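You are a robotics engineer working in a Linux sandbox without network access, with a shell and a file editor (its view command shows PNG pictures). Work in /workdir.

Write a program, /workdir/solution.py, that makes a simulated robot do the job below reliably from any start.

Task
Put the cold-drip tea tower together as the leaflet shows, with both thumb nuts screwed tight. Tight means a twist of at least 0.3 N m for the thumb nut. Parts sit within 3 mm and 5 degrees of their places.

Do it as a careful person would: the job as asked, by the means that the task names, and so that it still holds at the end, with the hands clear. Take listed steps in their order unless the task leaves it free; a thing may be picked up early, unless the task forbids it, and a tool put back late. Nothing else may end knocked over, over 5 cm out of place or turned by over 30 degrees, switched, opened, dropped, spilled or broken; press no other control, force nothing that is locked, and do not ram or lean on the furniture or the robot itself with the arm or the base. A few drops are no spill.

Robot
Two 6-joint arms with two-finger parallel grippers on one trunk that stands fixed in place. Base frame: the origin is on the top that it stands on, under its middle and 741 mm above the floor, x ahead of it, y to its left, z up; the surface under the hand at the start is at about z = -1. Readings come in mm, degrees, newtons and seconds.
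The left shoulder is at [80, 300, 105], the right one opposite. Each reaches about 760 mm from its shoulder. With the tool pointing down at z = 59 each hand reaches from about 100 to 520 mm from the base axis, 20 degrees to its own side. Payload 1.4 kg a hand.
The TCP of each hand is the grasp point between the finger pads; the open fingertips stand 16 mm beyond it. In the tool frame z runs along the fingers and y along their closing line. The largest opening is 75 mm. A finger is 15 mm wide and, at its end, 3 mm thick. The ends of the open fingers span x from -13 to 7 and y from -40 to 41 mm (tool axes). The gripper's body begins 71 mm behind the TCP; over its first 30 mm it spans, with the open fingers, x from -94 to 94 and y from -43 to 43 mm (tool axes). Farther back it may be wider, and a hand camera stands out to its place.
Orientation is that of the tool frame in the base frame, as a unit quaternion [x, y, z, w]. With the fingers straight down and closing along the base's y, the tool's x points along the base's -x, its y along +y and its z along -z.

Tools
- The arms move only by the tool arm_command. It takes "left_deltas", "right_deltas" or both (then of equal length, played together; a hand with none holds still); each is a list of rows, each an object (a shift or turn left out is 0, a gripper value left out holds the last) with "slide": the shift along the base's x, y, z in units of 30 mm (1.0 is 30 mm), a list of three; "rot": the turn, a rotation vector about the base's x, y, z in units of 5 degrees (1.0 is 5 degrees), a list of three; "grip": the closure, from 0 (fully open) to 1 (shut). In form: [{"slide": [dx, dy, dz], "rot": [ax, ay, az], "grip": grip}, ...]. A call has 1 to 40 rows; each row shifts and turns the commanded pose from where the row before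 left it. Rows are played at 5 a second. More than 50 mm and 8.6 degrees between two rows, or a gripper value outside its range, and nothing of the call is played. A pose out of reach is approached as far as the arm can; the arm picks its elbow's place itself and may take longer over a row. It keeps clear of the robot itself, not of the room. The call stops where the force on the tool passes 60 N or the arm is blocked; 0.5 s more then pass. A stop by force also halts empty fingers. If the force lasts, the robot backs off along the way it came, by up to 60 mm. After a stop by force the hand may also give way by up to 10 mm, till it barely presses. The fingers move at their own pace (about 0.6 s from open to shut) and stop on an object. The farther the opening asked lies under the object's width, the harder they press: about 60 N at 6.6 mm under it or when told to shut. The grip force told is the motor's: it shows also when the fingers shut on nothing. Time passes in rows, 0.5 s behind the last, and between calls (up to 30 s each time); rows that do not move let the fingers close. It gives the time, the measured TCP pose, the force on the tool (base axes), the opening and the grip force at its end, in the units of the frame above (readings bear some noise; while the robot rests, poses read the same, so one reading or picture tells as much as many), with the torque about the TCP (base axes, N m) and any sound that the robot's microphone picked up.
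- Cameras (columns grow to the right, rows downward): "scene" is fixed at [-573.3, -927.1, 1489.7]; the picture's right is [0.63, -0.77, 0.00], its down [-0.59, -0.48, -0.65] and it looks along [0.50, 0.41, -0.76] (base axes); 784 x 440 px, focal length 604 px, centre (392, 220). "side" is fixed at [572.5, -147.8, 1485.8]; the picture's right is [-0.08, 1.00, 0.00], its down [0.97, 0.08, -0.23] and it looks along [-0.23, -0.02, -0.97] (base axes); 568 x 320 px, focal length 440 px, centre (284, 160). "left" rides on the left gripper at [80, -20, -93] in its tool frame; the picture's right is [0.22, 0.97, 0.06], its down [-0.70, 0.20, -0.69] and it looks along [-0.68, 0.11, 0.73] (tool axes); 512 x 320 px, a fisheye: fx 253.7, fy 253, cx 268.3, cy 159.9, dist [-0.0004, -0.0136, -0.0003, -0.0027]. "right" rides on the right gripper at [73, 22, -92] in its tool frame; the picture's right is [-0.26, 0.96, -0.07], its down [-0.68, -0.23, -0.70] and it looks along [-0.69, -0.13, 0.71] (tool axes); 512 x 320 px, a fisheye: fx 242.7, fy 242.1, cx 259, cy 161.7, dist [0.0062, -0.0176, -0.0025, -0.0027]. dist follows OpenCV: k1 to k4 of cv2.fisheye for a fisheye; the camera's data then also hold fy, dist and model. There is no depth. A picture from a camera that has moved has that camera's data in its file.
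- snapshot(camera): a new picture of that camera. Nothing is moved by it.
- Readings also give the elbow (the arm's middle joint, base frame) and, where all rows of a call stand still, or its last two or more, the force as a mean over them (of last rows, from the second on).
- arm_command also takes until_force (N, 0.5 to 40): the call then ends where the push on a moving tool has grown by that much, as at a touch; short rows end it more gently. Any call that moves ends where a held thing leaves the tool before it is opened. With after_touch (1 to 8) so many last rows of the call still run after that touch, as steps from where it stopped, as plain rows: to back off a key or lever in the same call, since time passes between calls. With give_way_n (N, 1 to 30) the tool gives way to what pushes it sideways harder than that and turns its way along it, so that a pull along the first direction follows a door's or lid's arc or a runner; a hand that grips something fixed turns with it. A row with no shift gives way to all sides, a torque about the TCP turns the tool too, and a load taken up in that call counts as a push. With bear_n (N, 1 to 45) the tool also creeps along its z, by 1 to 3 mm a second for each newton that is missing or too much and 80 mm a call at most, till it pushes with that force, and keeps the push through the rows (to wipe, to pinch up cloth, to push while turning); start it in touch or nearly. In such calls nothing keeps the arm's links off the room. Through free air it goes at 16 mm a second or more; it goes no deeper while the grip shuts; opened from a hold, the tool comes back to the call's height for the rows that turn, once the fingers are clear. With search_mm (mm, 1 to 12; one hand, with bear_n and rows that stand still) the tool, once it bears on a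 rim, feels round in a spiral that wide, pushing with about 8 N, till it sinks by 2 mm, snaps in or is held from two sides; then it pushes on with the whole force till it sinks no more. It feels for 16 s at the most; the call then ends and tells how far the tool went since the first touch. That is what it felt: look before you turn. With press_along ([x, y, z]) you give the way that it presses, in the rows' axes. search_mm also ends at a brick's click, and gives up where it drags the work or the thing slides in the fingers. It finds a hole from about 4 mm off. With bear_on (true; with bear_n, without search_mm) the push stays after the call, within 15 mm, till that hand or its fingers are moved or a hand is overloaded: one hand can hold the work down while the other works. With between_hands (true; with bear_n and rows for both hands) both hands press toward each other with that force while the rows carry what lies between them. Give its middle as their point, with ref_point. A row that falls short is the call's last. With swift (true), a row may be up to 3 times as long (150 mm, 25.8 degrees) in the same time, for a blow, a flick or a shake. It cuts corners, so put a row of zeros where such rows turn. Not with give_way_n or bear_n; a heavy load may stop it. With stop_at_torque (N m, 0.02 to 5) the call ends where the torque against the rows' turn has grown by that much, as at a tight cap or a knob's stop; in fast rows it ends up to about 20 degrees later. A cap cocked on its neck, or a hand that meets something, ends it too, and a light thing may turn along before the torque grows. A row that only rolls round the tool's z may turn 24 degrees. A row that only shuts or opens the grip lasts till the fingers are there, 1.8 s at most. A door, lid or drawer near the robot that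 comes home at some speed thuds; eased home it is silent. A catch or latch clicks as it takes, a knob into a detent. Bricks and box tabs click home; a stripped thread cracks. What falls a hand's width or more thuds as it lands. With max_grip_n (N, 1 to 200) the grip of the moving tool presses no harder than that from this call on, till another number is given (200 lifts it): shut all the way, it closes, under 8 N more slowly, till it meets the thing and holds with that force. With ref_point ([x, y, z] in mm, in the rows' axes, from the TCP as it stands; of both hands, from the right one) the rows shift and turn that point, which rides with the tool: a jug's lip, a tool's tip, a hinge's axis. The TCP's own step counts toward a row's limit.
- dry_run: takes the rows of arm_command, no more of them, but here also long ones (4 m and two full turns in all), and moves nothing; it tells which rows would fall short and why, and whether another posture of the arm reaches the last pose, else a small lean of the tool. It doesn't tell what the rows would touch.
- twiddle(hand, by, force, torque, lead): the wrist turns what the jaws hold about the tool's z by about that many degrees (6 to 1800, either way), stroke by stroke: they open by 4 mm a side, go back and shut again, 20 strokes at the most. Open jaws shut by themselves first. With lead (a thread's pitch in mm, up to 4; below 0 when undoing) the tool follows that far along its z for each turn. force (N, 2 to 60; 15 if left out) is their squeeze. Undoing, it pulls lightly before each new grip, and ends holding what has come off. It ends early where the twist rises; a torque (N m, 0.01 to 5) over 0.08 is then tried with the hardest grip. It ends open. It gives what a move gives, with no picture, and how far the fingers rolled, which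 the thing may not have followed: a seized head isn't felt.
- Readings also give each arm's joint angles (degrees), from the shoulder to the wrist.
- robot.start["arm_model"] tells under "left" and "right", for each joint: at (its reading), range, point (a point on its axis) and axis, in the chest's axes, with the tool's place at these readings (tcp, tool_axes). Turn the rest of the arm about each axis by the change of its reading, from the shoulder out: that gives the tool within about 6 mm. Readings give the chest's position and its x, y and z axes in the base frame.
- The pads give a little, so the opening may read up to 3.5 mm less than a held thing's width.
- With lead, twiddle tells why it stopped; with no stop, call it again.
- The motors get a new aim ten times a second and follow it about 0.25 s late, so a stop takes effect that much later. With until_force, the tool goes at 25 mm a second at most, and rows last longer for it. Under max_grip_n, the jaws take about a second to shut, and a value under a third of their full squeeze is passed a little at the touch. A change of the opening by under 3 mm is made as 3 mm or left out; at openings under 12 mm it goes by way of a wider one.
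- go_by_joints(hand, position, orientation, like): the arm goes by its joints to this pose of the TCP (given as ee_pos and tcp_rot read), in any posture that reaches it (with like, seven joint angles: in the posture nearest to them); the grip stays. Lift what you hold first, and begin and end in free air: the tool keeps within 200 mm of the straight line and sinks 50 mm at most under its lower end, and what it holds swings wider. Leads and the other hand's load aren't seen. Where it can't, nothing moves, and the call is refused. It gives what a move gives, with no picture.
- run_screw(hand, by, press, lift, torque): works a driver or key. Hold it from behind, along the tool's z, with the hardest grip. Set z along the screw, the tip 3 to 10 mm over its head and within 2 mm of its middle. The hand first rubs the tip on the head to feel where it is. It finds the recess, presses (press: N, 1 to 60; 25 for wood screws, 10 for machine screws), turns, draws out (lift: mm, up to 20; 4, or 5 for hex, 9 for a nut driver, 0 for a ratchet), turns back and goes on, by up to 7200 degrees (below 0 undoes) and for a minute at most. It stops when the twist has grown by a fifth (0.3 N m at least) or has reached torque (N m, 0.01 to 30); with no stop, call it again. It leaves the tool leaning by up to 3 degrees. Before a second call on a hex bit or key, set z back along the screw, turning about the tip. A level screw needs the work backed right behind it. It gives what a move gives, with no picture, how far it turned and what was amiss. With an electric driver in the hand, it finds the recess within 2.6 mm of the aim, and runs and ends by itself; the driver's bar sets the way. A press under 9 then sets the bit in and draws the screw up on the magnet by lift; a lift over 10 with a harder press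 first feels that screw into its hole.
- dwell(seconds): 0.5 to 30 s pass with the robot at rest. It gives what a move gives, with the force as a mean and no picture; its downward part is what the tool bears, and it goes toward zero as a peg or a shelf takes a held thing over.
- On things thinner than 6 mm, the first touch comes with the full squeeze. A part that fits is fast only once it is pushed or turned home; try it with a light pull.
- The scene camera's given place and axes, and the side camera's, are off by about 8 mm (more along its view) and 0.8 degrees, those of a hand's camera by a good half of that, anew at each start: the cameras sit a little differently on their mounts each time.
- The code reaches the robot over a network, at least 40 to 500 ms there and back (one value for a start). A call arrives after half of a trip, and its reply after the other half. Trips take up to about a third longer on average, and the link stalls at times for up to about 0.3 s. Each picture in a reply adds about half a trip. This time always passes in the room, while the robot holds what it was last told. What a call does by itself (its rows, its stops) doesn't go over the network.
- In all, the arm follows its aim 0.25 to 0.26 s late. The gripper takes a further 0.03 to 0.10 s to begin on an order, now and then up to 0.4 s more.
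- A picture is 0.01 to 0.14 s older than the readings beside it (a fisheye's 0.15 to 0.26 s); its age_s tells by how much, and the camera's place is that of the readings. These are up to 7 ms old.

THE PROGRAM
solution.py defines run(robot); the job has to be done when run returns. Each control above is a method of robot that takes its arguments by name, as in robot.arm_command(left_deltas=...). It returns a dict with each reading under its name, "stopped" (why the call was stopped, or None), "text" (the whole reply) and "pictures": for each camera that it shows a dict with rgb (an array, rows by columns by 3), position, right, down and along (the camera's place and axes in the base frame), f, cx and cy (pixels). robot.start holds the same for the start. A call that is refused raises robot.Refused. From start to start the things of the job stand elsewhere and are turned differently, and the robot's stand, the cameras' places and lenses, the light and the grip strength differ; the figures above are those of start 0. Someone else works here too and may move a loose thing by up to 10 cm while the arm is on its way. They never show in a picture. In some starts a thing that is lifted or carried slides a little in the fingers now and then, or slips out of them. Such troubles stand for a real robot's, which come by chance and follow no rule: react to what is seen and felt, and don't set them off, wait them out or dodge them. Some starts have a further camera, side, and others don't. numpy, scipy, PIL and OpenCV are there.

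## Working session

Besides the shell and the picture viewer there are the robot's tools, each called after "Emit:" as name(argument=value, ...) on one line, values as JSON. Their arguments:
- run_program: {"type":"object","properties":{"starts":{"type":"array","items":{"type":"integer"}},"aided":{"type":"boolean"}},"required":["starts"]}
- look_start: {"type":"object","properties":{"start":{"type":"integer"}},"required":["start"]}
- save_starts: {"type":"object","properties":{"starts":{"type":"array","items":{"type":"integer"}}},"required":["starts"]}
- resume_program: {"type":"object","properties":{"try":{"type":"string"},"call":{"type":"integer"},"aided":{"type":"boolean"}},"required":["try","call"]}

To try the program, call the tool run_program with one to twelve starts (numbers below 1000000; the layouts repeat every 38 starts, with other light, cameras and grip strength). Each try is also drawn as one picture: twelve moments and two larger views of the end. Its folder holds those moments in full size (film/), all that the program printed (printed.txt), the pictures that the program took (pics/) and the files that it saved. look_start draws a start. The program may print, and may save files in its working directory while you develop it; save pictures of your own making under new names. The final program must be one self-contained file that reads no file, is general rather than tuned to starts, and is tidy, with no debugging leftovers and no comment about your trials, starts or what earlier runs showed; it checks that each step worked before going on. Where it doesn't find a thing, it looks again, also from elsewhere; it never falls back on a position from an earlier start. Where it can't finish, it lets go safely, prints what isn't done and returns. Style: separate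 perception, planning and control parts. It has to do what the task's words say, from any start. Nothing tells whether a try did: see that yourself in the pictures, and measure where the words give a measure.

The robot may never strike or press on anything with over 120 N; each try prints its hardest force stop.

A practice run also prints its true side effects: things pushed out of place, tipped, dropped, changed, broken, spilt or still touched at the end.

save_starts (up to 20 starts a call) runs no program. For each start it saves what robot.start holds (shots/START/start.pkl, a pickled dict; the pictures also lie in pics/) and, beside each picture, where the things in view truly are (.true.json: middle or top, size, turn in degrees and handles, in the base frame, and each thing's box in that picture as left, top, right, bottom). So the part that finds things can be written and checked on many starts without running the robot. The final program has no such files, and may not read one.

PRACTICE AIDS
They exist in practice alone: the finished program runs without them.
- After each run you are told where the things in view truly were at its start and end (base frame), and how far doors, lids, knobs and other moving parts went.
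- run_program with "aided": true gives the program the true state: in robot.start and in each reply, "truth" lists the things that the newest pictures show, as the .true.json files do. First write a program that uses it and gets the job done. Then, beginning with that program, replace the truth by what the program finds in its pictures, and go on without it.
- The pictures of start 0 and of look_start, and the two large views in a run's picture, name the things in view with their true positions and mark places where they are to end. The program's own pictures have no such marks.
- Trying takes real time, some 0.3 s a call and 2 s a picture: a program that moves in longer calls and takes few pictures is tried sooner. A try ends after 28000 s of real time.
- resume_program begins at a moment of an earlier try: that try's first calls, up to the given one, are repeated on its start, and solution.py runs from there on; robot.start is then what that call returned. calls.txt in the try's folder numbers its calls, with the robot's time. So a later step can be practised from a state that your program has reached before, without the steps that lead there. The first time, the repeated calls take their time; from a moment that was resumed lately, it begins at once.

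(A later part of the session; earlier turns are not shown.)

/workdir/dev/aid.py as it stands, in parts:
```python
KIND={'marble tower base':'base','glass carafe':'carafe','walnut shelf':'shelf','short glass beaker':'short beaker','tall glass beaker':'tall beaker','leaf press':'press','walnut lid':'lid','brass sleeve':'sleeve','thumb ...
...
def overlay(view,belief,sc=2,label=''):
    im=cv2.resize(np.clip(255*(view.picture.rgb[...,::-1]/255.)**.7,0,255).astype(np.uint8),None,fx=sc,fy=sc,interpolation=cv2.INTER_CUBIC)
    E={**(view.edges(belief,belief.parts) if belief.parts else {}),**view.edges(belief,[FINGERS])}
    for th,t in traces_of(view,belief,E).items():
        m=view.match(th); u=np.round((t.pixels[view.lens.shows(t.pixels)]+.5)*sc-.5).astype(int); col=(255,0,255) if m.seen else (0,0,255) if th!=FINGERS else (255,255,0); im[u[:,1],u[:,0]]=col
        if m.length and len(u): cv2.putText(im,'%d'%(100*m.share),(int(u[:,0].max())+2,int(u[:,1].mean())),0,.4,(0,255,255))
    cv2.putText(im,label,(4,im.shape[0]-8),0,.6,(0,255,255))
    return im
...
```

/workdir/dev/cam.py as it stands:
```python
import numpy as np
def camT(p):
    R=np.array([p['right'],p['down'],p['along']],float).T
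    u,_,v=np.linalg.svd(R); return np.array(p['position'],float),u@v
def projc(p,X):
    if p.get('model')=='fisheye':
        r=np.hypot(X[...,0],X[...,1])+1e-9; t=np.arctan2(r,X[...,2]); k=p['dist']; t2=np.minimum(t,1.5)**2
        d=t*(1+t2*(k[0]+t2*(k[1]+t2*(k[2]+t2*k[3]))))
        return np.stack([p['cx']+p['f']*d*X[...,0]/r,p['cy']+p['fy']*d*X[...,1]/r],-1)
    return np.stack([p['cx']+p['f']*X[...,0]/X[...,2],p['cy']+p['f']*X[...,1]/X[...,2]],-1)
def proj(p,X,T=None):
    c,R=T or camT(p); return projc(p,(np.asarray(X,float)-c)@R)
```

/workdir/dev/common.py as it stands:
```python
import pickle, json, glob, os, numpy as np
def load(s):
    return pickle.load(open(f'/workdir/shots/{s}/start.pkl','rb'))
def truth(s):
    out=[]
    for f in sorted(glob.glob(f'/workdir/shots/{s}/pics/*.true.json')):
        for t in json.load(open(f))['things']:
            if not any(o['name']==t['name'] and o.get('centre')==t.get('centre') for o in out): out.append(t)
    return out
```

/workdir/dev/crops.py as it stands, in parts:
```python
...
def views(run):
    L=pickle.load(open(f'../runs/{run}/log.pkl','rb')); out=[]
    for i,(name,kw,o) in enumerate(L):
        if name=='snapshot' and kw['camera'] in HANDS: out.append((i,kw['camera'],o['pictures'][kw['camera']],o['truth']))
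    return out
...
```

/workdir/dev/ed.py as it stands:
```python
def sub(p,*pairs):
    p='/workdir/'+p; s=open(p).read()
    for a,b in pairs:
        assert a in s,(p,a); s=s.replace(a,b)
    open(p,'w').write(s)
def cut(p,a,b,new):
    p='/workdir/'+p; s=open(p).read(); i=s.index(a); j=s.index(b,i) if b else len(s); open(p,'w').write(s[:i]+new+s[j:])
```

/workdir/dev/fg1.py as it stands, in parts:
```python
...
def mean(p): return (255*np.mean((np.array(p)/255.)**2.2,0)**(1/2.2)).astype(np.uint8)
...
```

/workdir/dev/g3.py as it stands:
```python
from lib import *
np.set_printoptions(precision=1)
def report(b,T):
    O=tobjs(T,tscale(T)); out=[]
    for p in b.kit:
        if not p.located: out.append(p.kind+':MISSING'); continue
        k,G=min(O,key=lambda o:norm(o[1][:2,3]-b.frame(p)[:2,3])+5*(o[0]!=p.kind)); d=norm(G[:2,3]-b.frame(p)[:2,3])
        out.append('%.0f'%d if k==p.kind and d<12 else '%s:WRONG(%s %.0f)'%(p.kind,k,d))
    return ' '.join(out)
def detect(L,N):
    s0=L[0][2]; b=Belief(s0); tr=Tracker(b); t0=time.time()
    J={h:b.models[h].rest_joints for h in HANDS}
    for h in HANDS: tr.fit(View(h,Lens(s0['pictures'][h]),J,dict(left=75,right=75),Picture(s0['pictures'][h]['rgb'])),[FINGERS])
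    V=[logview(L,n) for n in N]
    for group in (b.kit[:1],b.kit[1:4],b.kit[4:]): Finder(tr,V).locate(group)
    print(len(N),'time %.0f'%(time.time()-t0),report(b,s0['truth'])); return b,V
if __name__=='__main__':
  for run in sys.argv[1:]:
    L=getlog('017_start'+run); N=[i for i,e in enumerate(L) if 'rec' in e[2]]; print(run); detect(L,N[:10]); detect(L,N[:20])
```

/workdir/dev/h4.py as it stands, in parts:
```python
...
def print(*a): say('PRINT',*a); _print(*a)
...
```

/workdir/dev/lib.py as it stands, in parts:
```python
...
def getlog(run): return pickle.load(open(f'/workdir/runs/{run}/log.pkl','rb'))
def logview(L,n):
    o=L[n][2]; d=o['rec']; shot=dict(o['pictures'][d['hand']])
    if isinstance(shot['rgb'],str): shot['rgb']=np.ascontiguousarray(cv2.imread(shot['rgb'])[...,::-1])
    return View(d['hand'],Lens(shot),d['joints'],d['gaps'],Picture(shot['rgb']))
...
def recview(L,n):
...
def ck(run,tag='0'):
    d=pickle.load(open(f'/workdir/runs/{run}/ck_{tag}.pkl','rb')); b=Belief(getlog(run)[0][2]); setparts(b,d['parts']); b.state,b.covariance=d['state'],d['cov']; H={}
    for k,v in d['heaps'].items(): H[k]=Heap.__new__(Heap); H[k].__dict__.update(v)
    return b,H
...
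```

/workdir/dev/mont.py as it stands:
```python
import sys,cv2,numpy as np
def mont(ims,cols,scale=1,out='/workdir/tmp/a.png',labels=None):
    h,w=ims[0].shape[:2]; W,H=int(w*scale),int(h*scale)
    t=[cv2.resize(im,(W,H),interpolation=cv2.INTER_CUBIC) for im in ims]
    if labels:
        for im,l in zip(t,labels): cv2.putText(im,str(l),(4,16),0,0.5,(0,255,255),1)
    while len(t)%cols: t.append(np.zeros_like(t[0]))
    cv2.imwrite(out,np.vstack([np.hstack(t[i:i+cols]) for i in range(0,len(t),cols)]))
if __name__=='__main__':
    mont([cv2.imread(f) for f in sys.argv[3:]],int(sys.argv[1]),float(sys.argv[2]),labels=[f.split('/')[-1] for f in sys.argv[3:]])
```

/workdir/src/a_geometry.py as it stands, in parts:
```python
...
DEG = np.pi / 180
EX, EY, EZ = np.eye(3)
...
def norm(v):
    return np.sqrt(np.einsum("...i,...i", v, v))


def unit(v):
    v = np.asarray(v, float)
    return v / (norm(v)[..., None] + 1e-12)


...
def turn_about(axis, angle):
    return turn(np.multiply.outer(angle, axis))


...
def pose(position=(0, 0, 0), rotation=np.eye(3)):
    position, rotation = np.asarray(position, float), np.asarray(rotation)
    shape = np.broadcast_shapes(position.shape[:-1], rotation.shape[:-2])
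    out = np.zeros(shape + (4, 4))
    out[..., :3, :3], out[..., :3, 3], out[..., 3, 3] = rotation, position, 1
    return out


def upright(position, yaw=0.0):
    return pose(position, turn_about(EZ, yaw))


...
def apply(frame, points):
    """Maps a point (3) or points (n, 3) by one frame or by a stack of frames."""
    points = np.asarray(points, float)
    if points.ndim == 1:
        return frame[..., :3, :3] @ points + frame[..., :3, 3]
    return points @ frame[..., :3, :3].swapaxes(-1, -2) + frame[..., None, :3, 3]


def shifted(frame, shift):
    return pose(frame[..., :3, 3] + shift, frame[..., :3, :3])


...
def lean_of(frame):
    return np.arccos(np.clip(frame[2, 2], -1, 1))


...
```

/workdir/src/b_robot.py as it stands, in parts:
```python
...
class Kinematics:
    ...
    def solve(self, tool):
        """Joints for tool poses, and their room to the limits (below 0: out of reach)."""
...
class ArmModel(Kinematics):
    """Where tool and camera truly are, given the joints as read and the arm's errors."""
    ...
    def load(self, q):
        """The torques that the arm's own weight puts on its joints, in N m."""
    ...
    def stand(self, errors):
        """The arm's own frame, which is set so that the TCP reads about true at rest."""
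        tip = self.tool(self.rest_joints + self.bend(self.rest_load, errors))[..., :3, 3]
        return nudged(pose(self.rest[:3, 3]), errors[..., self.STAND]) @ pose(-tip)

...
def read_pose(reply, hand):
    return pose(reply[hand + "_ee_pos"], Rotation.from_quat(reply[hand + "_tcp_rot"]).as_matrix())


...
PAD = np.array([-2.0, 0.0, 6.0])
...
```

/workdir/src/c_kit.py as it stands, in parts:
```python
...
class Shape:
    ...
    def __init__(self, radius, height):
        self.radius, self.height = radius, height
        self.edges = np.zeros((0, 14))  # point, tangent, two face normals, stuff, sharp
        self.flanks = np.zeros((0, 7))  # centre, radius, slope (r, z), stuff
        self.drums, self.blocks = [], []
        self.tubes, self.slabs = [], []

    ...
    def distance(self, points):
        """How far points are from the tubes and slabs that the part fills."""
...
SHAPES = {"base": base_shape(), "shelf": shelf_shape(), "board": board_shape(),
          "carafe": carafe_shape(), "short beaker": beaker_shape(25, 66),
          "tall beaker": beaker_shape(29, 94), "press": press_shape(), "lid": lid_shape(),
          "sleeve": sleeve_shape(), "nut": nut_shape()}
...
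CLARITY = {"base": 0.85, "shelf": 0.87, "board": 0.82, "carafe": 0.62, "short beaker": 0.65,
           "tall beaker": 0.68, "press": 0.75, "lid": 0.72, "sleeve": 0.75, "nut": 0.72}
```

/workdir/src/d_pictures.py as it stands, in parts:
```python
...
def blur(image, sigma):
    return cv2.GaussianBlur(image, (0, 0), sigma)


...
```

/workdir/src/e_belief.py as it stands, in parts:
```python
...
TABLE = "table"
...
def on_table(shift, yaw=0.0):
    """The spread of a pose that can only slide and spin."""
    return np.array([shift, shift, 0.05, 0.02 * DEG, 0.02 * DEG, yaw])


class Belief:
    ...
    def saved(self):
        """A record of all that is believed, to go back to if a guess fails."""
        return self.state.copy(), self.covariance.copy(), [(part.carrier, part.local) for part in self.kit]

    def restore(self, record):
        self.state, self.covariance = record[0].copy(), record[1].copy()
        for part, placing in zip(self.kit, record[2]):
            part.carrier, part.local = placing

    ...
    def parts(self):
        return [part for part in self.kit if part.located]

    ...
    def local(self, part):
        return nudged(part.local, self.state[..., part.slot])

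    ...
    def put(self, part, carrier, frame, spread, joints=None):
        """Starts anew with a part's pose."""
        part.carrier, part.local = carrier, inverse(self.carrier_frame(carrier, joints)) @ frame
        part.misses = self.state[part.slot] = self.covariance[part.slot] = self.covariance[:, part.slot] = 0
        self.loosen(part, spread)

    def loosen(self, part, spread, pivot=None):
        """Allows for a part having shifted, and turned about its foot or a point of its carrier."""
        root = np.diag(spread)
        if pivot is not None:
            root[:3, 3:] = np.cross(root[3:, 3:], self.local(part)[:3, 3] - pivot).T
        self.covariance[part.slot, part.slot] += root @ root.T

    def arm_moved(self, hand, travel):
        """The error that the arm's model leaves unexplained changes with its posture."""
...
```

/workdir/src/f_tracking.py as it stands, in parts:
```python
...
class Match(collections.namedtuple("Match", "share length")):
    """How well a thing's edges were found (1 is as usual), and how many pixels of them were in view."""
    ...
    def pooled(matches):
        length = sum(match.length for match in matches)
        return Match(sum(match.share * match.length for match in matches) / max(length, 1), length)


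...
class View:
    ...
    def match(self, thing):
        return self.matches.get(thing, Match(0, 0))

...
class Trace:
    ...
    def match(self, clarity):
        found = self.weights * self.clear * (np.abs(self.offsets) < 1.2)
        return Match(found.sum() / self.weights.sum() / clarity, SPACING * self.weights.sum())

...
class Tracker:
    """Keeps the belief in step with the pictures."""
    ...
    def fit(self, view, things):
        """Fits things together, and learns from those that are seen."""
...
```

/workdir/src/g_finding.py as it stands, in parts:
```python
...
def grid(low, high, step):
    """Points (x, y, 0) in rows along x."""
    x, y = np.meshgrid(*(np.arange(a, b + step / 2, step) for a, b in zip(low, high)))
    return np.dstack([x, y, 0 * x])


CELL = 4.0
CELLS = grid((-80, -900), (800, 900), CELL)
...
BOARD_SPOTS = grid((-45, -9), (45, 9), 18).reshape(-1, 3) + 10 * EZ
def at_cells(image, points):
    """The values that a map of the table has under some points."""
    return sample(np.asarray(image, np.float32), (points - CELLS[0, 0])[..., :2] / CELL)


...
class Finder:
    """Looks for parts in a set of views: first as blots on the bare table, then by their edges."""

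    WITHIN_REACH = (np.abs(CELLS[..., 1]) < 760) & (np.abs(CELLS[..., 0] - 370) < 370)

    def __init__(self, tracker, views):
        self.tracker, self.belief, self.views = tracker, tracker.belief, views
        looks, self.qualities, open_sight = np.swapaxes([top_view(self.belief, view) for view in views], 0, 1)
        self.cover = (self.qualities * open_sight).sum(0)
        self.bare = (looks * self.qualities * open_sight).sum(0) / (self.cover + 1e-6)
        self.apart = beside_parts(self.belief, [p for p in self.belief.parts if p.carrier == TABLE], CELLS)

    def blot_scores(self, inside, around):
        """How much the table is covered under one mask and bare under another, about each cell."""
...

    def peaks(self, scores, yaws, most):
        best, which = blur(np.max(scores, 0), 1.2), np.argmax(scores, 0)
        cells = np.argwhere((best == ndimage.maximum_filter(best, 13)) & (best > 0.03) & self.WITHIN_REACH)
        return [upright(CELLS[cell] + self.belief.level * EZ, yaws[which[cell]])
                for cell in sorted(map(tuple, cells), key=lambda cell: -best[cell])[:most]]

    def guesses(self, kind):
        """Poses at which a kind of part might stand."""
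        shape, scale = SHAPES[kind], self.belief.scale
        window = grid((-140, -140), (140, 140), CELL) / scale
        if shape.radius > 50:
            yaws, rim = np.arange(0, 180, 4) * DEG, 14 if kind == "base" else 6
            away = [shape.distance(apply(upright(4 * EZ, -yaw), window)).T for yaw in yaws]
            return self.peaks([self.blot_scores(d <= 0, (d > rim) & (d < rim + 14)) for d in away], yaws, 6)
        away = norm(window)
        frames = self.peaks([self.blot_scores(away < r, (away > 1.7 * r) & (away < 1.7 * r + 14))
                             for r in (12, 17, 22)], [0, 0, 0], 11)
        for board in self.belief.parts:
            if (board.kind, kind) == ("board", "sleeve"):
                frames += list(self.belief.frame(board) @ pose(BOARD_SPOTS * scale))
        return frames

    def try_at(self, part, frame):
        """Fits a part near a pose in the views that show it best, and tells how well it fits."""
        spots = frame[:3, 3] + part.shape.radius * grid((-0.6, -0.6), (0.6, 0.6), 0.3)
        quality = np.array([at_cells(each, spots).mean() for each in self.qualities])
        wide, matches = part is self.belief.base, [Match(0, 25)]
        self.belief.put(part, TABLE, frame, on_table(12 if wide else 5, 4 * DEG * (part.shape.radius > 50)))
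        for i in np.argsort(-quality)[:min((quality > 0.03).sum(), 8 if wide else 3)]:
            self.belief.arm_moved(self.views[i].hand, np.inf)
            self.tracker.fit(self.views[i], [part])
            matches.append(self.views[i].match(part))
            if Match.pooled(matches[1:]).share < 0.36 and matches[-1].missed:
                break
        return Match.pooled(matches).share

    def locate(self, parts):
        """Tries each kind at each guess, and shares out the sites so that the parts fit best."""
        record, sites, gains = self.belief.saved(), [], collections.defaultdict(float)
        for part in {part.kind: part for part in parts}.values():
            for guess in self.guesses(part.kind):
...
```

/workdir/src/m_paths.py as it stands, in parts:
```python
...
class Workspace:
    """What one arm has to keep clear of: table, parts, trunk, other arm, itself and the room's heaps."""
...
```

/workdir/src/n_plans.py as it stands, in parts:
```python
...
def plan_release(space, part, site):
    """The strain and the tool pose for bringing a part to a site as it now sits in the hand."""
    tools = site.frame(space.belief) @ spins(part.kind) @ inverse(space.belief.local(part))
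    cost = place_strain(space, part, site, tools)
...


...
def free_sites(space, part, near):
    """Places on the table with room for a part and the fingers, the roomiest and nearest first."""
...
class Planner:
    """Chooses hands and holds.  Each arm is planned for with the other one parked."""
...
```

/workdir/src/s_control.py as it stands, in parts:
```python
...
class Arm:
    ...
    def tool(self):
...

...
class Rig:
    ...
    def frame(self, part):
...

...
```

View /workdir/tmp/a.png

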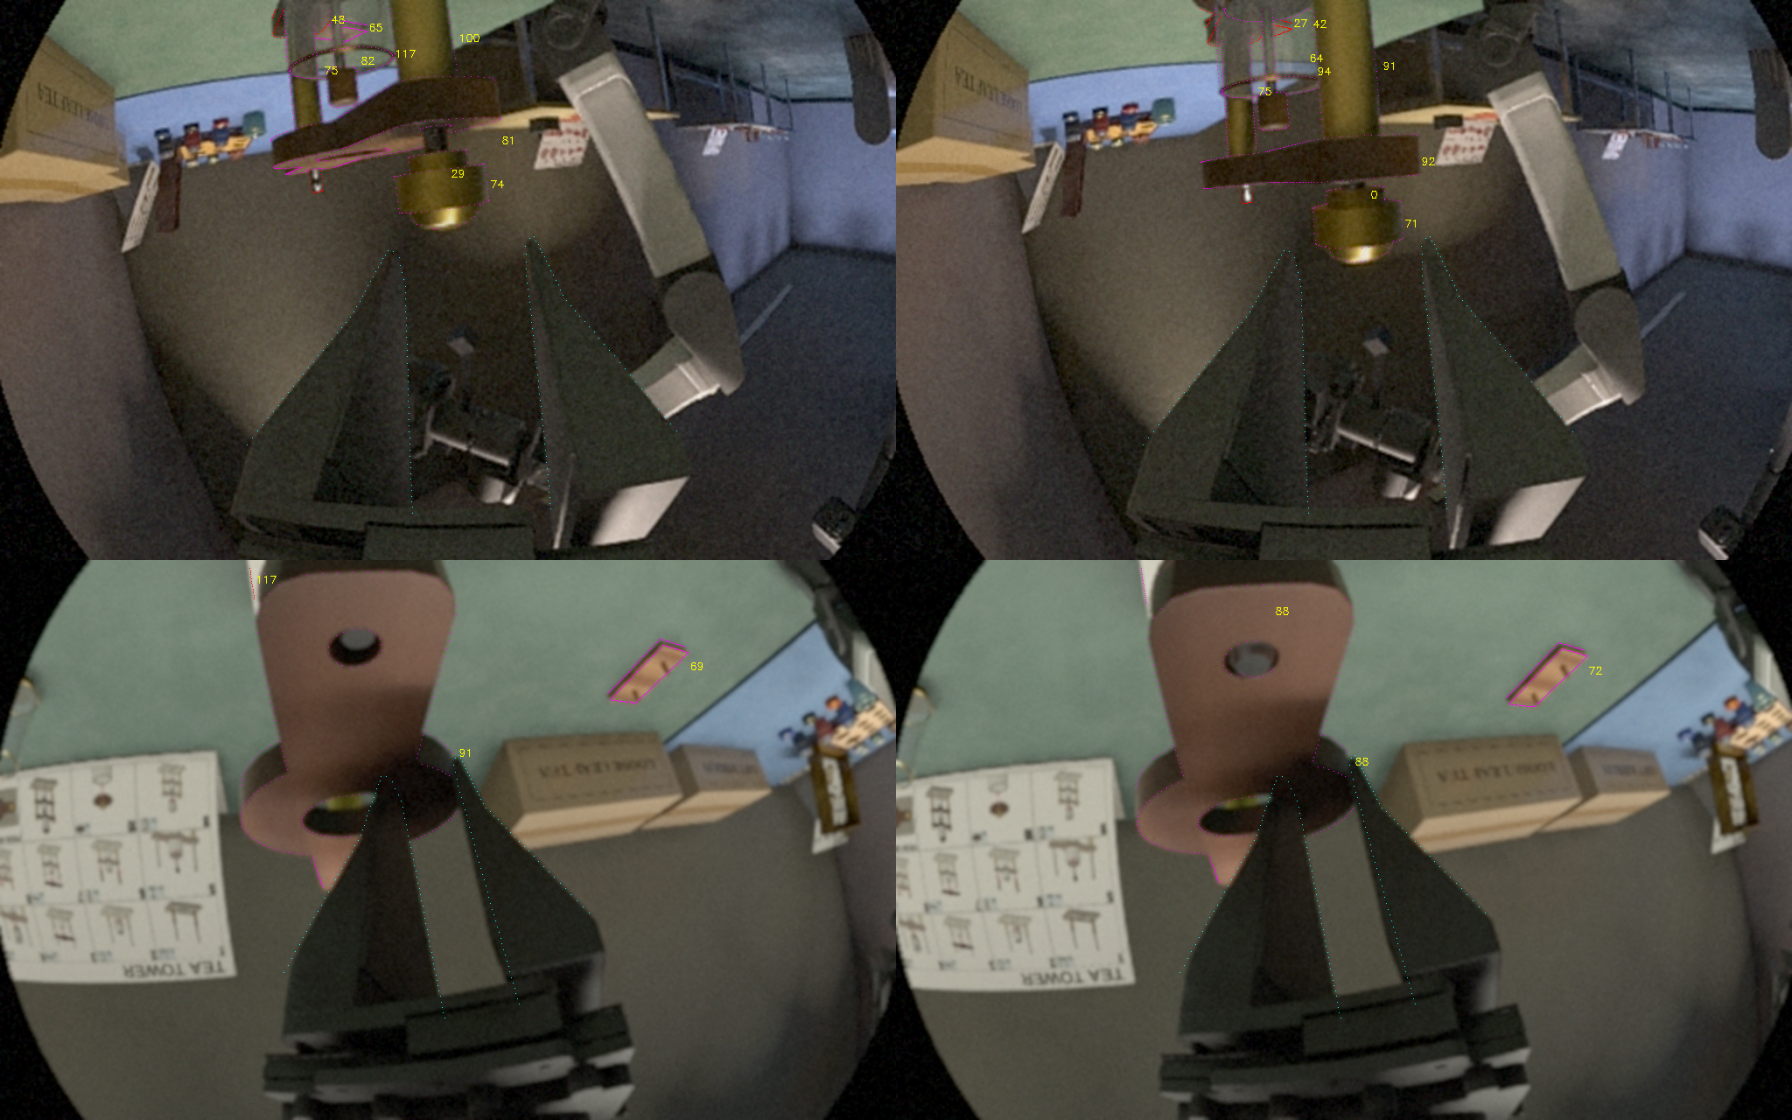

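```bash
cd /workdir/dev && cat > t3.py <<'E'
from lib import *
L=getlog('026_start11'); h='right'; M=ArmModel(h,L[0][2])
for i in range(320,356):
    nm,k,o=L[i]
    if 'rec' in o:
        b,v=recview(L,i); nut=[p for p in b.parts if p.kind=='nut' and p.carrier is b.base][0]; N=b.frame(nut); print(i,'look',[ (t['centre']) for t in o['truth'] if t['name']=='thumb nut' and t['centre'][2]>150],N[:3,3])
    elif h+'_ee_pos' in o:
        q,room=M.solve(read_pose(o,h)); T=b.tool(h,q); d=apply(N,(0,0,10))-apply(T,PAD); fw=unit(T[:3,2]*[1,1,0])
        print(i,len(k[h+'_deltas']),k[h+'_deltas'][0].get('grip',''),'gap',o[h+'_finger_gap'],'fw %.1f side %.1f up %.1f'%(d@fw,d@T[:3,1],d[2]),o[h+'_wrist_force'],(q/DEG).round(),'room %.1f tilt %.0f'%(room/DEG,-np.arcsin(T[2,0])/DEG))
E
python t3.py; grep -h "turn_freely" ../runs/026_start[02346]/notes.txt | awk '{print $4}' | tr '\n' ' ' | sed 's/gap//g' | cut -c1-900
```

```text
320 look [[316.0, 131.0, 222.0]] [316.95 131.51 210.32]
321 1  gap 39.2 fw 0.4 side 2.3 up -7.6 [4.3, 3.9, 3.1] [ 45.  38.  42.  70. -63. -61.] room 8.2 tilt 65
322 1  gap 39.2 fw -0.4 side 1.1 up -9.0 [6.9, 4.0, 3.7] [ 45.  37.  44.  69. -63. -61.] room 9.2 tilt 65
323 1 1.0 gap 24.5 fw -0.3 side 0.2 up -10.8 [-6.4, -4.1, 0.0] [ 45.  37.  45.  68. -63. -61.] room 9.4 tilt 65
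324 16  gap 24.5 fw -2.3 side -0.5 up -9.5 [-0.6, -10.7, -0.6] [76. 35. 45. 67. 62. 61.] room 9.8 tilt 66
325 1 0.47894456037897604 gap 39.5 fw -2.4 side -0.8 up -8.1 [0.5, -7.6, -4.1] [76. 36. 45. 67. 62. 61.] room 9.6 tilt 66
326 17  gap 39.5 fw -0.5 side 3.9 up -4.6 [-6.2, -4.5, -4.8] [ 45.  38.  43.  69. -63. -60.] room 8.7 tilt 65
327 look [[318.0, 133.0, 221.0]] [318.71 133.24 209.93]
328 1  gap 39.5 fw 0.6 side 0.3 up -4.6 [9.2, 5.3, 4.6] [ 45.  38.  43.  70. -63. -61.] room 8.4 tilt 65
329 1 1.0 gap 24.8 fw 0.5 side 0.0 up -5.5 [-5.1, -3.8, 0.3] [ 45.  38.  42.  70. -63. -61.] room 8.3 tilt 65
330 16  gap 24.8 fw -1.9 side -0.0 up -5.1 [2.1, -11.0, -1.4] [76. 37. 44. 68. 62. 62.] room 9.0 tilt 65
331 1 0.47894456037897604 gap 38.8 fw -1.4 side -0.6 up -6.0 [-0.3, -7.2, -4.2] [76. 37. 43. 68. 62. 62.] room 8.8 tilt 65
332 17  gap 38.8 fw 0.4 side 3.6 up -5.4 [-7.3, -3.1, -3.8] [ 44.  39.  41.  70. -63. -61.] room 7.6 tilt 65
333 look [[321.0, 134.0, 221.0]] [321.76 134.27 209.4 ]
334 1  gap 38.8 fw 0.4 side 1.1 up -6.7 [-7.7, -4.7, -4.4] [ 44.  39.  41.  70. -63. -61.] room 7.5 tilt 65
335 1  gap 38.8 fw 0.9 side 0.0 up -7.2 [-6.9, -4.1, -3.9] [ 44.  41.  37.  74. -63. -62.] room 5.5 tilt 65
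336 1 1.0 gap 23.2 fw 0.6 side 0.5 up -6.9 [-5.7, -2.0, 0.3] [ 44.  41.  38.  73. -63. -62.] room 6.1 tilt 65
337 16  gap 23.0 fw -2.2 side 0.4 up -6.3 [1.8, -12.2, -2.5] [75. 37. 43. 68. 62. 61.] room 8.5 tilt 65
338 1 0.47894456037897604 gap 39.0 fw -1.3 side -0.5 up -6.4 [-0.2, -6.9, -3.4] [75. 37. 43. 68. 62. 61.] room 8.7 tilt 65
339 17  gap 39.0 fw -0.8 side 4.2 up -6.4 [-8.2, -3.5, -4.9] [ 44.  41.  38.  72. -62. -61.] room 6.0 tilt 65
340 look [[324.0, 134.0, 220.0]] [325.7  135.06 209.1 ]
341 1  gap 39.0 fw -0.8 side 1.9 up -9.7 [8.3, 6.4, 3.6] [ 44.  42.  36.  73. -63. -62.] room 5.1 tilt 65
342 1  gap 39.0 fw 1.0 side 0.3 up -10.0 [-7.3, -4.0, -3.2] [ 44.  42.  35.  75. -63. -63.] room 4.6 tilt 65
343 1 1.0 gap 24.5 fw 1.1 side 0.9 up -7.7 [-6.2, -3.1, -0.8] [ 44.  42.  36.  74. -63. -62.] room 5.1 tilt 65
344 16  gap 23.0 fw -2.4 side 0.4 up -6.0 [0.5, -12.6, -4.0] [75. 37. 43. 67. 61. 60.] room 8.7 tilt 65
345 1 0.47894456037897604 gap 39.0 fw -2.1 side -0.2 up -6.2 [0.5, -8.1, -3.1] [75. 38. 43. 67. 61. 60.] room 8.4 tilt 65
346 17  gap 39.0 fw -0.2 side 3.7 up -6.3 [-7.3, -3.6, -4.0] [ 44.  43.  35.  74. -63. -62.] room 4.5 tilt 65
347 look [[329.0, 135.0, 220.0]] [330.49 136.04 208.81]
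348 1  gap 39.0 fw -0.1 side 1.0 up -10.7 [-6.6, -4.5, -4.1] [ 44.  45.  29.  77. -63. -63.] room 1.8 tilt 65
349 1  gap 39.0 fw -0.9 side 2.2 up -12.3 [6.8, 4.1, 3.3] [ 44.  45.  29.  77. -63. -63.] room 1.8 tilt 65
350 1 1.0 gap 0.0 fw -3.3 side 2.0 up -19.4 [3.5, 2.9, 5.5] [ 44.  45.  29.  76. -65. -63.] room 1.7 tilt 67
351 1 0.47894456037897604 gap 39.0 fw -1.5 side 2.9 up -16.3 [-4.1, -2.9, -2.8] [ 44.  44.  30.  76. -64. -63.] room 2.1 tilt 66
352 2  gap 39.0 fw 7.0 side 4.4 up -18.7 [-5.8, -4.6, -3.2] [ 43.  46.  26.  80. -64. -64.] room -0.0 tilt 66
353 look [[330.0, 134.0, 220.0]] [333.8  135.99 209.08]
354 32  gap 39.0 fw -441.1 side 490.0 up -223.0 [2.5, 0.7, 5.7] [-48. -22.  70.  55.   2.   0.] room 18.0 tilt 73
25.2 26.8 27.2 25.8 25.5 27.0 27.2 25.5 25.5 27.0 27.0 25.5 25.5 27.0 27.0 25.5 27.2 25.2 27.0 25.2 27.2 25.2 27.0 25.2 27.2 25.2 27.2 25.5 27.2 25.5 27.2 25.2 27.2 25.5 27.2 25.5 27.2 25.5 27.2 25.8 27.2 25.5 27.2 25.5 27.2 25.5 27.2 25.5 27.2 25.5 27.2 25.2 27.2 25.5 27.2 25.8 27.2 25.5 27.2 25.2 25.8 26.8 27.5 27.5 27.2 26.5 25.5 26.8 27.2 27.5 27.2 26.2 25.8 26.8 27.5 27.5 27.5 26.5 26.8 27.5 25.8 27.5 26.8 26.5 27.5 27.5 26.0 27.2 27.2 25.5 27.5 27.2 25.5 27.5 27.2 25.8 27.5 27.0 26.2 27.5 27.2 25.8 27.0 27.5 26.5 26.0 27.2 27.7 28.0 28.2 27.8 27.4 26.6 26.2 26.9 27.5 28.2 28.2 28.0 27.7 26.9 26.2 26.9 27.4 28.0 28.2 26.6 27.4 27.7 28.0 28.0 27.8 27.4 26.4 26.4 27.4 27.0 27.7 27.4 27.2 27.8 26.4 28.2 26.4 27.8 27.2 27.5 27.8 26.7 28.2 26.2 28.0 27.0 27.5 27.7 27.0 28.0 26.2 28.2 26.6 27.8 27.4 27.4 28.0 26.2 28.2 26.2 28.0 27.4 27.5 27.8 26.9 28.2 26.5 26.2 26.2 26.2 25.8 25.8 25.8 Traceback (most recent call last):
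  File "/workdir/dev/t3.py", line 4, in <module>
    nm,k,o=L[i]
           ~^^^
IndexError: list index out of range
```

```bash
cd /workdir/dev && cat ed.py; sed -n 88,127p ../src/a_geometry.py; grep -n "class Trouble" -A3 ../src/*.py; cat g4.py | head -30; cat > t4.py <<'E'
from lib import *
L=getlog('026_start7'); n=max(i for i,l in enumerate(L) if 'rec' in l[2]); b,v=recview(L,n); _,H=ck('026_start7')
part=[p for p in b.kit if p.carrier=='right'][0]; sp=Workspace(b,list(H.values()),'right',v.joints); print(b.local(part))
for s in free_sites(sp,part,Planner.MIDDLE-150*EY): print(s.local[:3,3],plan_release(sp,part,s)[0])
E
python t4.py
```

```text
def sub(p,*pairs):
    p='/workdir/'+p; s=open(p).read()
    for a,b in pairs:
        assert a in s,(p,a); s=s.replace(a,b)
    open(p,'w').write(s)
def cut(p,a,b,new):
    p='/workdir/'+p; s=open(p).read(); i=s.index(a); j=s.index(b,i) if b else len(s); open(p,'w').write(s[:i]+new+s[j:])

def apply(frame, points):
    """Maps a point (3) or points (n, 3) by one frame or by a stack of frames."""
    points = np.asarray(points, float)
    if points.ndim == 1:
        return frame[..., :3, :3] @ points + frame[..., :3, 3]
    return points @ frame[..., :3, :3].swapaxes(-1, -2) + frame[..., None, :3, 3]


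def shifted(frame, shift):
    return pose(frame[..., :3, 3] + shift, frame[..., :3, :3])


def nudged(frame, step):
    """The frame shifted by step[:3] and turned by step[3:] about its own origin."""
    return pose(frame[..., :3, 3] + step[..., :3], turn(step[..., 3:]) @ frame[..., :3, :3])


def step_between(start, end):
    """The step for which nudged(start, step) is end."""
    return np.r_[end[:3, 3] - start[:3, 3], turn_vector(end[:3, :3] @ start[:3, :3].T)]


def swung(frame, pivot, vector):
    """The frame turned by a rotation vector about a point."""
    return pose(pivot, turn(vector)) @ shifted(frame, -np.asarray(pivot))


def yaw_of(frame):
    return np.arctan2(frame[1, 0], frame[0, 0])


def lean_of(frame):
    return np.arccos(np.clip(frame[2, 2], -1, 1))


def tool_rotation(heading, tilt, roll=0.0):
    """Fingers pointing down, then tilted up towards a heading; they close level at roll 0."""
    down = np.diag([-1.0, 1.0, -1.0])
    return turn_about(EZ, heading) @ turn_about(-EY, tilt) @ down @ turn_about(EZ, roll)
../src/a_geometry.py:24:class Trouble(Exception):
../src/a_geometry.py-25-    """A step could not be done or did not work."""
../src/a_geometry.py-26-
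../src/a_geometry.py-27-
from g3 import *
for run in sys.argv[1:]:
    L=getlog(run); N=[i for i,e in enumerate(L) if 'rec' in e[2]]; print(run); detect(L,N[:28])
[[-0.01  0.25 -0.97 73.14]
 [ 0.93  0.35  0.08 -7.15]
 [ 0.36 -0.9  -0.24 20.4 ]
 [ 0.    0.    0.    1.  ]]
[ 345. -255.    0.] inf
[495.  -5.   0.] inf
[ 270. -480.    0.] inf
[ 170. -455.    0.] inf
[245.  20.   0.] inf
[ 420. -305.    0.] inf
[420. 245.   0.] inf
[ 170. -255.    0.] inf
```

```bash
cd /workdir/dev && cp -r ../src ../tmp/src_026 && cat > x1.py <<'E'
from ed import *
# ---- kit: ways of lying
sub('src/c_kit.py',('''           "tall beaker": 0.68, "press": 0.75, "lid": 0.72, "sleeve": 0.75, "nut": 0.72}
''','''           "tall beaker": 0.68, "press": 0.75, "lid": 0.72, "sleeve": 0.75, "nut": 0.72}
# Pairs of profile points (radius, z) on which a part can rest when it has fallen over.
SIDES = {"carafe": [(28.5, 0, 28.5, 50)], "sleeve": [(9, 0, 9, 82)], "press": [(20.2, 5.3, 7, 65)],
         "short beaker": [(25.5, 18, 25, 66), (14.4, 0, 25.5, 18)],
         "tall beaker": [(29.5, 18, 29, 94), (14.4, 0, 29.5, 18)],
         "nut": [(13.5, 5, 13.5, 16), (8.9, 0, 13.8, 5)]}


def fallen_poses(kind, scale):
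    """The ways a part can lie on the table, with its middle over the origin and its top towards x."""
    for r, z, other_r, other_z in SIDES.get(kind, []):
        frame = pose(rotation=turn_about(EY, np.arctan2(other_z - z, other_r - r)))
        middle, contact = apply(frame, scale * np.array([[0, 0, SHAPES[kind].height / 2], [r, 0, z]]))
        yield shifted(frame, (-middle[0], 0, -contact[2]))


def has_fallen(frame):
    return lean_of(frame) > 30 * DEG
'''))
# ---- finder
cut('src/g_finding.py','    def peaks(self',None,'''    def peaks(self, scores, yaws, most):
        best, which = blur(np.max(scores, 0), 1.2), np.argmax(scores, 0)
        cells = np.argwhere((best == ndimage.maximum_filter(best, 13)) & (best > 0.03) & self.region)
        return [upright(CELLS[cell], yaws[which[cell]])
                for cell in sorted(map(tuple, cells), key=lambda cell: -best[cell])[:most]]

    def guesses(self, kind):
        """Poses, in the table's frame, at which a kind of part might stand."""
        shape, scale = SHAPES[kind], self.belief.scale
        window = grid((-140, -140), (140, 140), CELL) / scale
        if shape.radius > 50:
            yaws, rim = np.arange(0, 180, 4) * DEG, 14 if kind == "base" else 6
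            away = [shape.distance(apply(upright(4 * EZ, -yaw), window)).T for yaw in yaws]
            return self.peaks([self.blot_scores(d <= 0, (d > rim) & (d < rim + 14)) for d in away], yaws, 6)
        away = norm(window)
        frames = self.peaks([self.blot_scores(away < r, (away > 1.7 * r) & (away < 1.7 * r + 14))
                             for r in (12, 17, 22)], [0, 0, 0], 11)
        for board in self.belief.parts:
            if (board.kind, kind) == ("board", "sleeve"):
                frames += list(self.belief.local(board) @ pose(BOARD_SPOTS * scale))
        return frames

    def fallen_guesses(self, kind):
        """Poses at which a kind of part might lie on its side."""
        headings = upright((0, 0, 0), np.arange(0, 180 if kind == "sleeve" else 360, 30) * DEG)
        return [spot @ heading @ rest for rest in fallen_poses(kind, self.belief.scale)
                for spot in self.guesses(kind) for heading in headings]

    def try_at(self, part, local, doubt=1.0):
        """Fits a part near a pose in the views that show it best, and tells how well it fits."""
        belief = self.belief
        spots = local[:3, 3] + part.shape.radius * grid((-0.6, -0.6), (0.6, 0.6), 0.3)
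        quality = np.array([at_cells(each, spots).mean() for each in self.qualities])
        wide, matches = part is belief.base, [Match(0, 25)]
        belief.put(part, TABLE, shifted(local, belief.level * EZ),
                   on_table(12 if wide else 5, 4 * DEG * (part.shape.radius > 50)))
        if has_fallen(local):
            belief.loosen(part, self.PROPPED + doubt * on_table(12, 10 * DEG), apply(local, part.shape.middle))
        for i in np.argsort(-quality)[:min((quality > 0.03).sum(), 8 if wide else 3)]:
            belief.arm_moved(self.views[i].hand, np.inf)
            self.tracker.fit(self.views[i], [part])
            matches.append(self.views[i].match(part))
            if Match.pooled(matches[1:]).share < 0.36 and matches[-1].missed:
                break
        return Match.pooled(matches).share

    def locate(self, parts, fallen=False):
        """Tries each kind at each guess, and shares out the sites so that the parts fit best."""
        record, sites, gains = self.belief.saved(), [], collections.defaultdict(float)
        for part in {part.kind: part for part in parts}.values():
            for guess in self.guesses(part.kind) + (self.fallen_guesses(part.kind) if fallen else []):
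                gain = (self.try_at(part, guess) - 0.62) * (1 if part.kind in ("nut", "lid") else 2)
                local = self.belief.local(part)
                self.belief.restore(record)
                if gain > 0:
                    same = [any(norm((local - other)[:2, 3]) < 16 for other in site.values()) for site in sites]
                    site = (same + [True]).index(True)
                    sites += [{}] * (site == len(sites))
                    if gain > gains[part.kind, site]:
                        gains[part.kind, site], sites[site][part.kind] = gain, local
        table = np.array([[gains[part.kind, site] for site in range(len(sites))] for part in parts])
        for i, site in zip(*linear_sum_assignment(table.reshape(len(parts), len(sites)), maximize=True)):
            if table[i, site] > 0:
                self.try_at(parts[i], sites[site][parts[i].kind], 0.2)
''')
sub('src/g_finding.py',('''    def __init__(self, tracker, views):
        self.tracker, self.belief, self.views = tracker, tracker.belief, views
''','''    PROPPED = np.array([0, 0, 3, 4 * DEG, 4 * DEG, 0])

    def __init__(self, tracker, views, region=True):
        self.tracker, self.belief, self.views = tracker, tracker.belief, views
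        self.region = region & self.WITHIN_REACH
'''),('''370) < 370)

    PROPPED''','''370) < 370)
    PROPPED'''))
sub('src/c_kit.py',('self.radius, self.height = radius, height','self.radius, self.height, self.middle = radius, height, height / 2 * EZ'))
E
python x1.py; cat > f1.py <<'E'
from lib import *
def test(run,kind,n0,n1,show=True):
    L=getlog(run); N=[i for i in range(n0,n1+1) if 'rec' in L[i][2]]
    b,_=recview(L,N[-1]); cks=[pickle.load(open(f,'rb')) for f in glob.glob(f'/workdir/runs/{run}/ck_*.pkl')]; b.covariance=max([c for c in cks if c['n']<=n1],key=lambda c:c['n'])['cov']
    P=[p for p in b.kit if p.kind==kind]; part=([p for p in P if not p.located]+P)[0]; part.carrier=None
    V=[logview(L,n) for n in N]; T=[t for n in N for t in L[n][2]['truth'] if KIND.get(t['name'])==kind]; t=max(T[::-1],key=lambda t:t.get('tilt',0)); print(N,t['centre'],t['tilt'])
    t0=time.time(); F=Finder(Tracker(b),V,norm((CELLS-t['centre'])[...,:2])<200); print('guesses',[g[:2,3] for g in F.guesses('nut')])
    R=[]; ta=F.try_at
    def tr(part,l,*a): r=ta(part,l,*a); R.append((r,apply(b.frame(part),part.shape.middle*b.scale),b.frame(part)[:3,2])); return r
    F.try_at=tr; F.locate([part],True); print('time %.0f n %d'%(time.time()-t0,len(R)))
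    for r in sorted(R,key=lambda r:-r[0])[:6]: print('  %.2f'%r[0],r[1],r[2])
    if show:
        ims=[]
        c=((np.array(t['centre'])-CELLS[0,0])[:2]/CELL).astype(int); m=np.uint8(255*F.bare.clip(0,1))[max(c[1]-50,0):c[1]+50,max(c[0]-80,0):c[0]+80]
        ims=[cv2.cvtColor(cv2.resize(m,(768,480)),cv2.COLOR_GRAY2BGR)]+[cv2.resize(overlay(V[i],b),(768,480),interpolation=cv2.INTER_AREA) for i in np.argsort([-at_cells(q,np.array([t['centre']],float))[0] for q in F.qualities])[:3]]
        ims+=[0*ims[0]]*(4-len(ims)); cv2.imwrite('/workdir/tmp/a.png',np.vstack([np.hstack(ims[:2]),np.hstack(ims[2:])]))
if __name__=='__main__': test(sys.argv[1],sys.argv[2],int(sys.argv[3]),int(sys.argv[4]))
E
python f1.py 026_start9 carafe 221 236; python f1.py 026_start5 carafe 58 70
```

```text
[223, 225, 227, 230, 233, 235] [326.0, -181.0, 27.0] 90
guesses [array([ 340., -168.])]
time 3 n 14
  0.87 [ 326.96 -178.18   25.09] [0.53 0.85 0.06]
  0.82 [ 326.9  -177.94   22.79] [0.53 0.84 0.08]
  0.66 [ 332.   -181.38   24.14] [0.48 0.88 0.06]
  0.24 [ 339.77 -194.67   26.63] [ 0.84 -0.54 -0.03]
  0.24 [ 340.   -168.     41.55] [0. 0. 1.]
  0.23 [ 340.   -168.     26.49] [-0.5  -0.87  0.  ]
[58, 60, 62, 64, 66, 68] [405.0, -372.0, 22.0] 90
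guesses [array([ 408., -396.]), array([ 500., -284.]), array([ 464., -544.])]
time 9 n 40
  1.00 [ 407.03 -372.93   20.34] [-0.13 -0.99  0.02]
  1.00 [ 407.   -372.98   20.66] [-0.13 -0.99  0.01]
  0.88 [ 406.96 -373.24   20.47] [-0.13 -0.99  0.02]
  0.57 [ 507.1  -577.59   22.49] [-0.01  1.    0.06]
  0.55 [ 497.45 -572.05   24.25] [-0.2  -0.98  0.05]
  0.53 [ 492.61 -577.81   24.87] [-0.01  1.    0.07]
```

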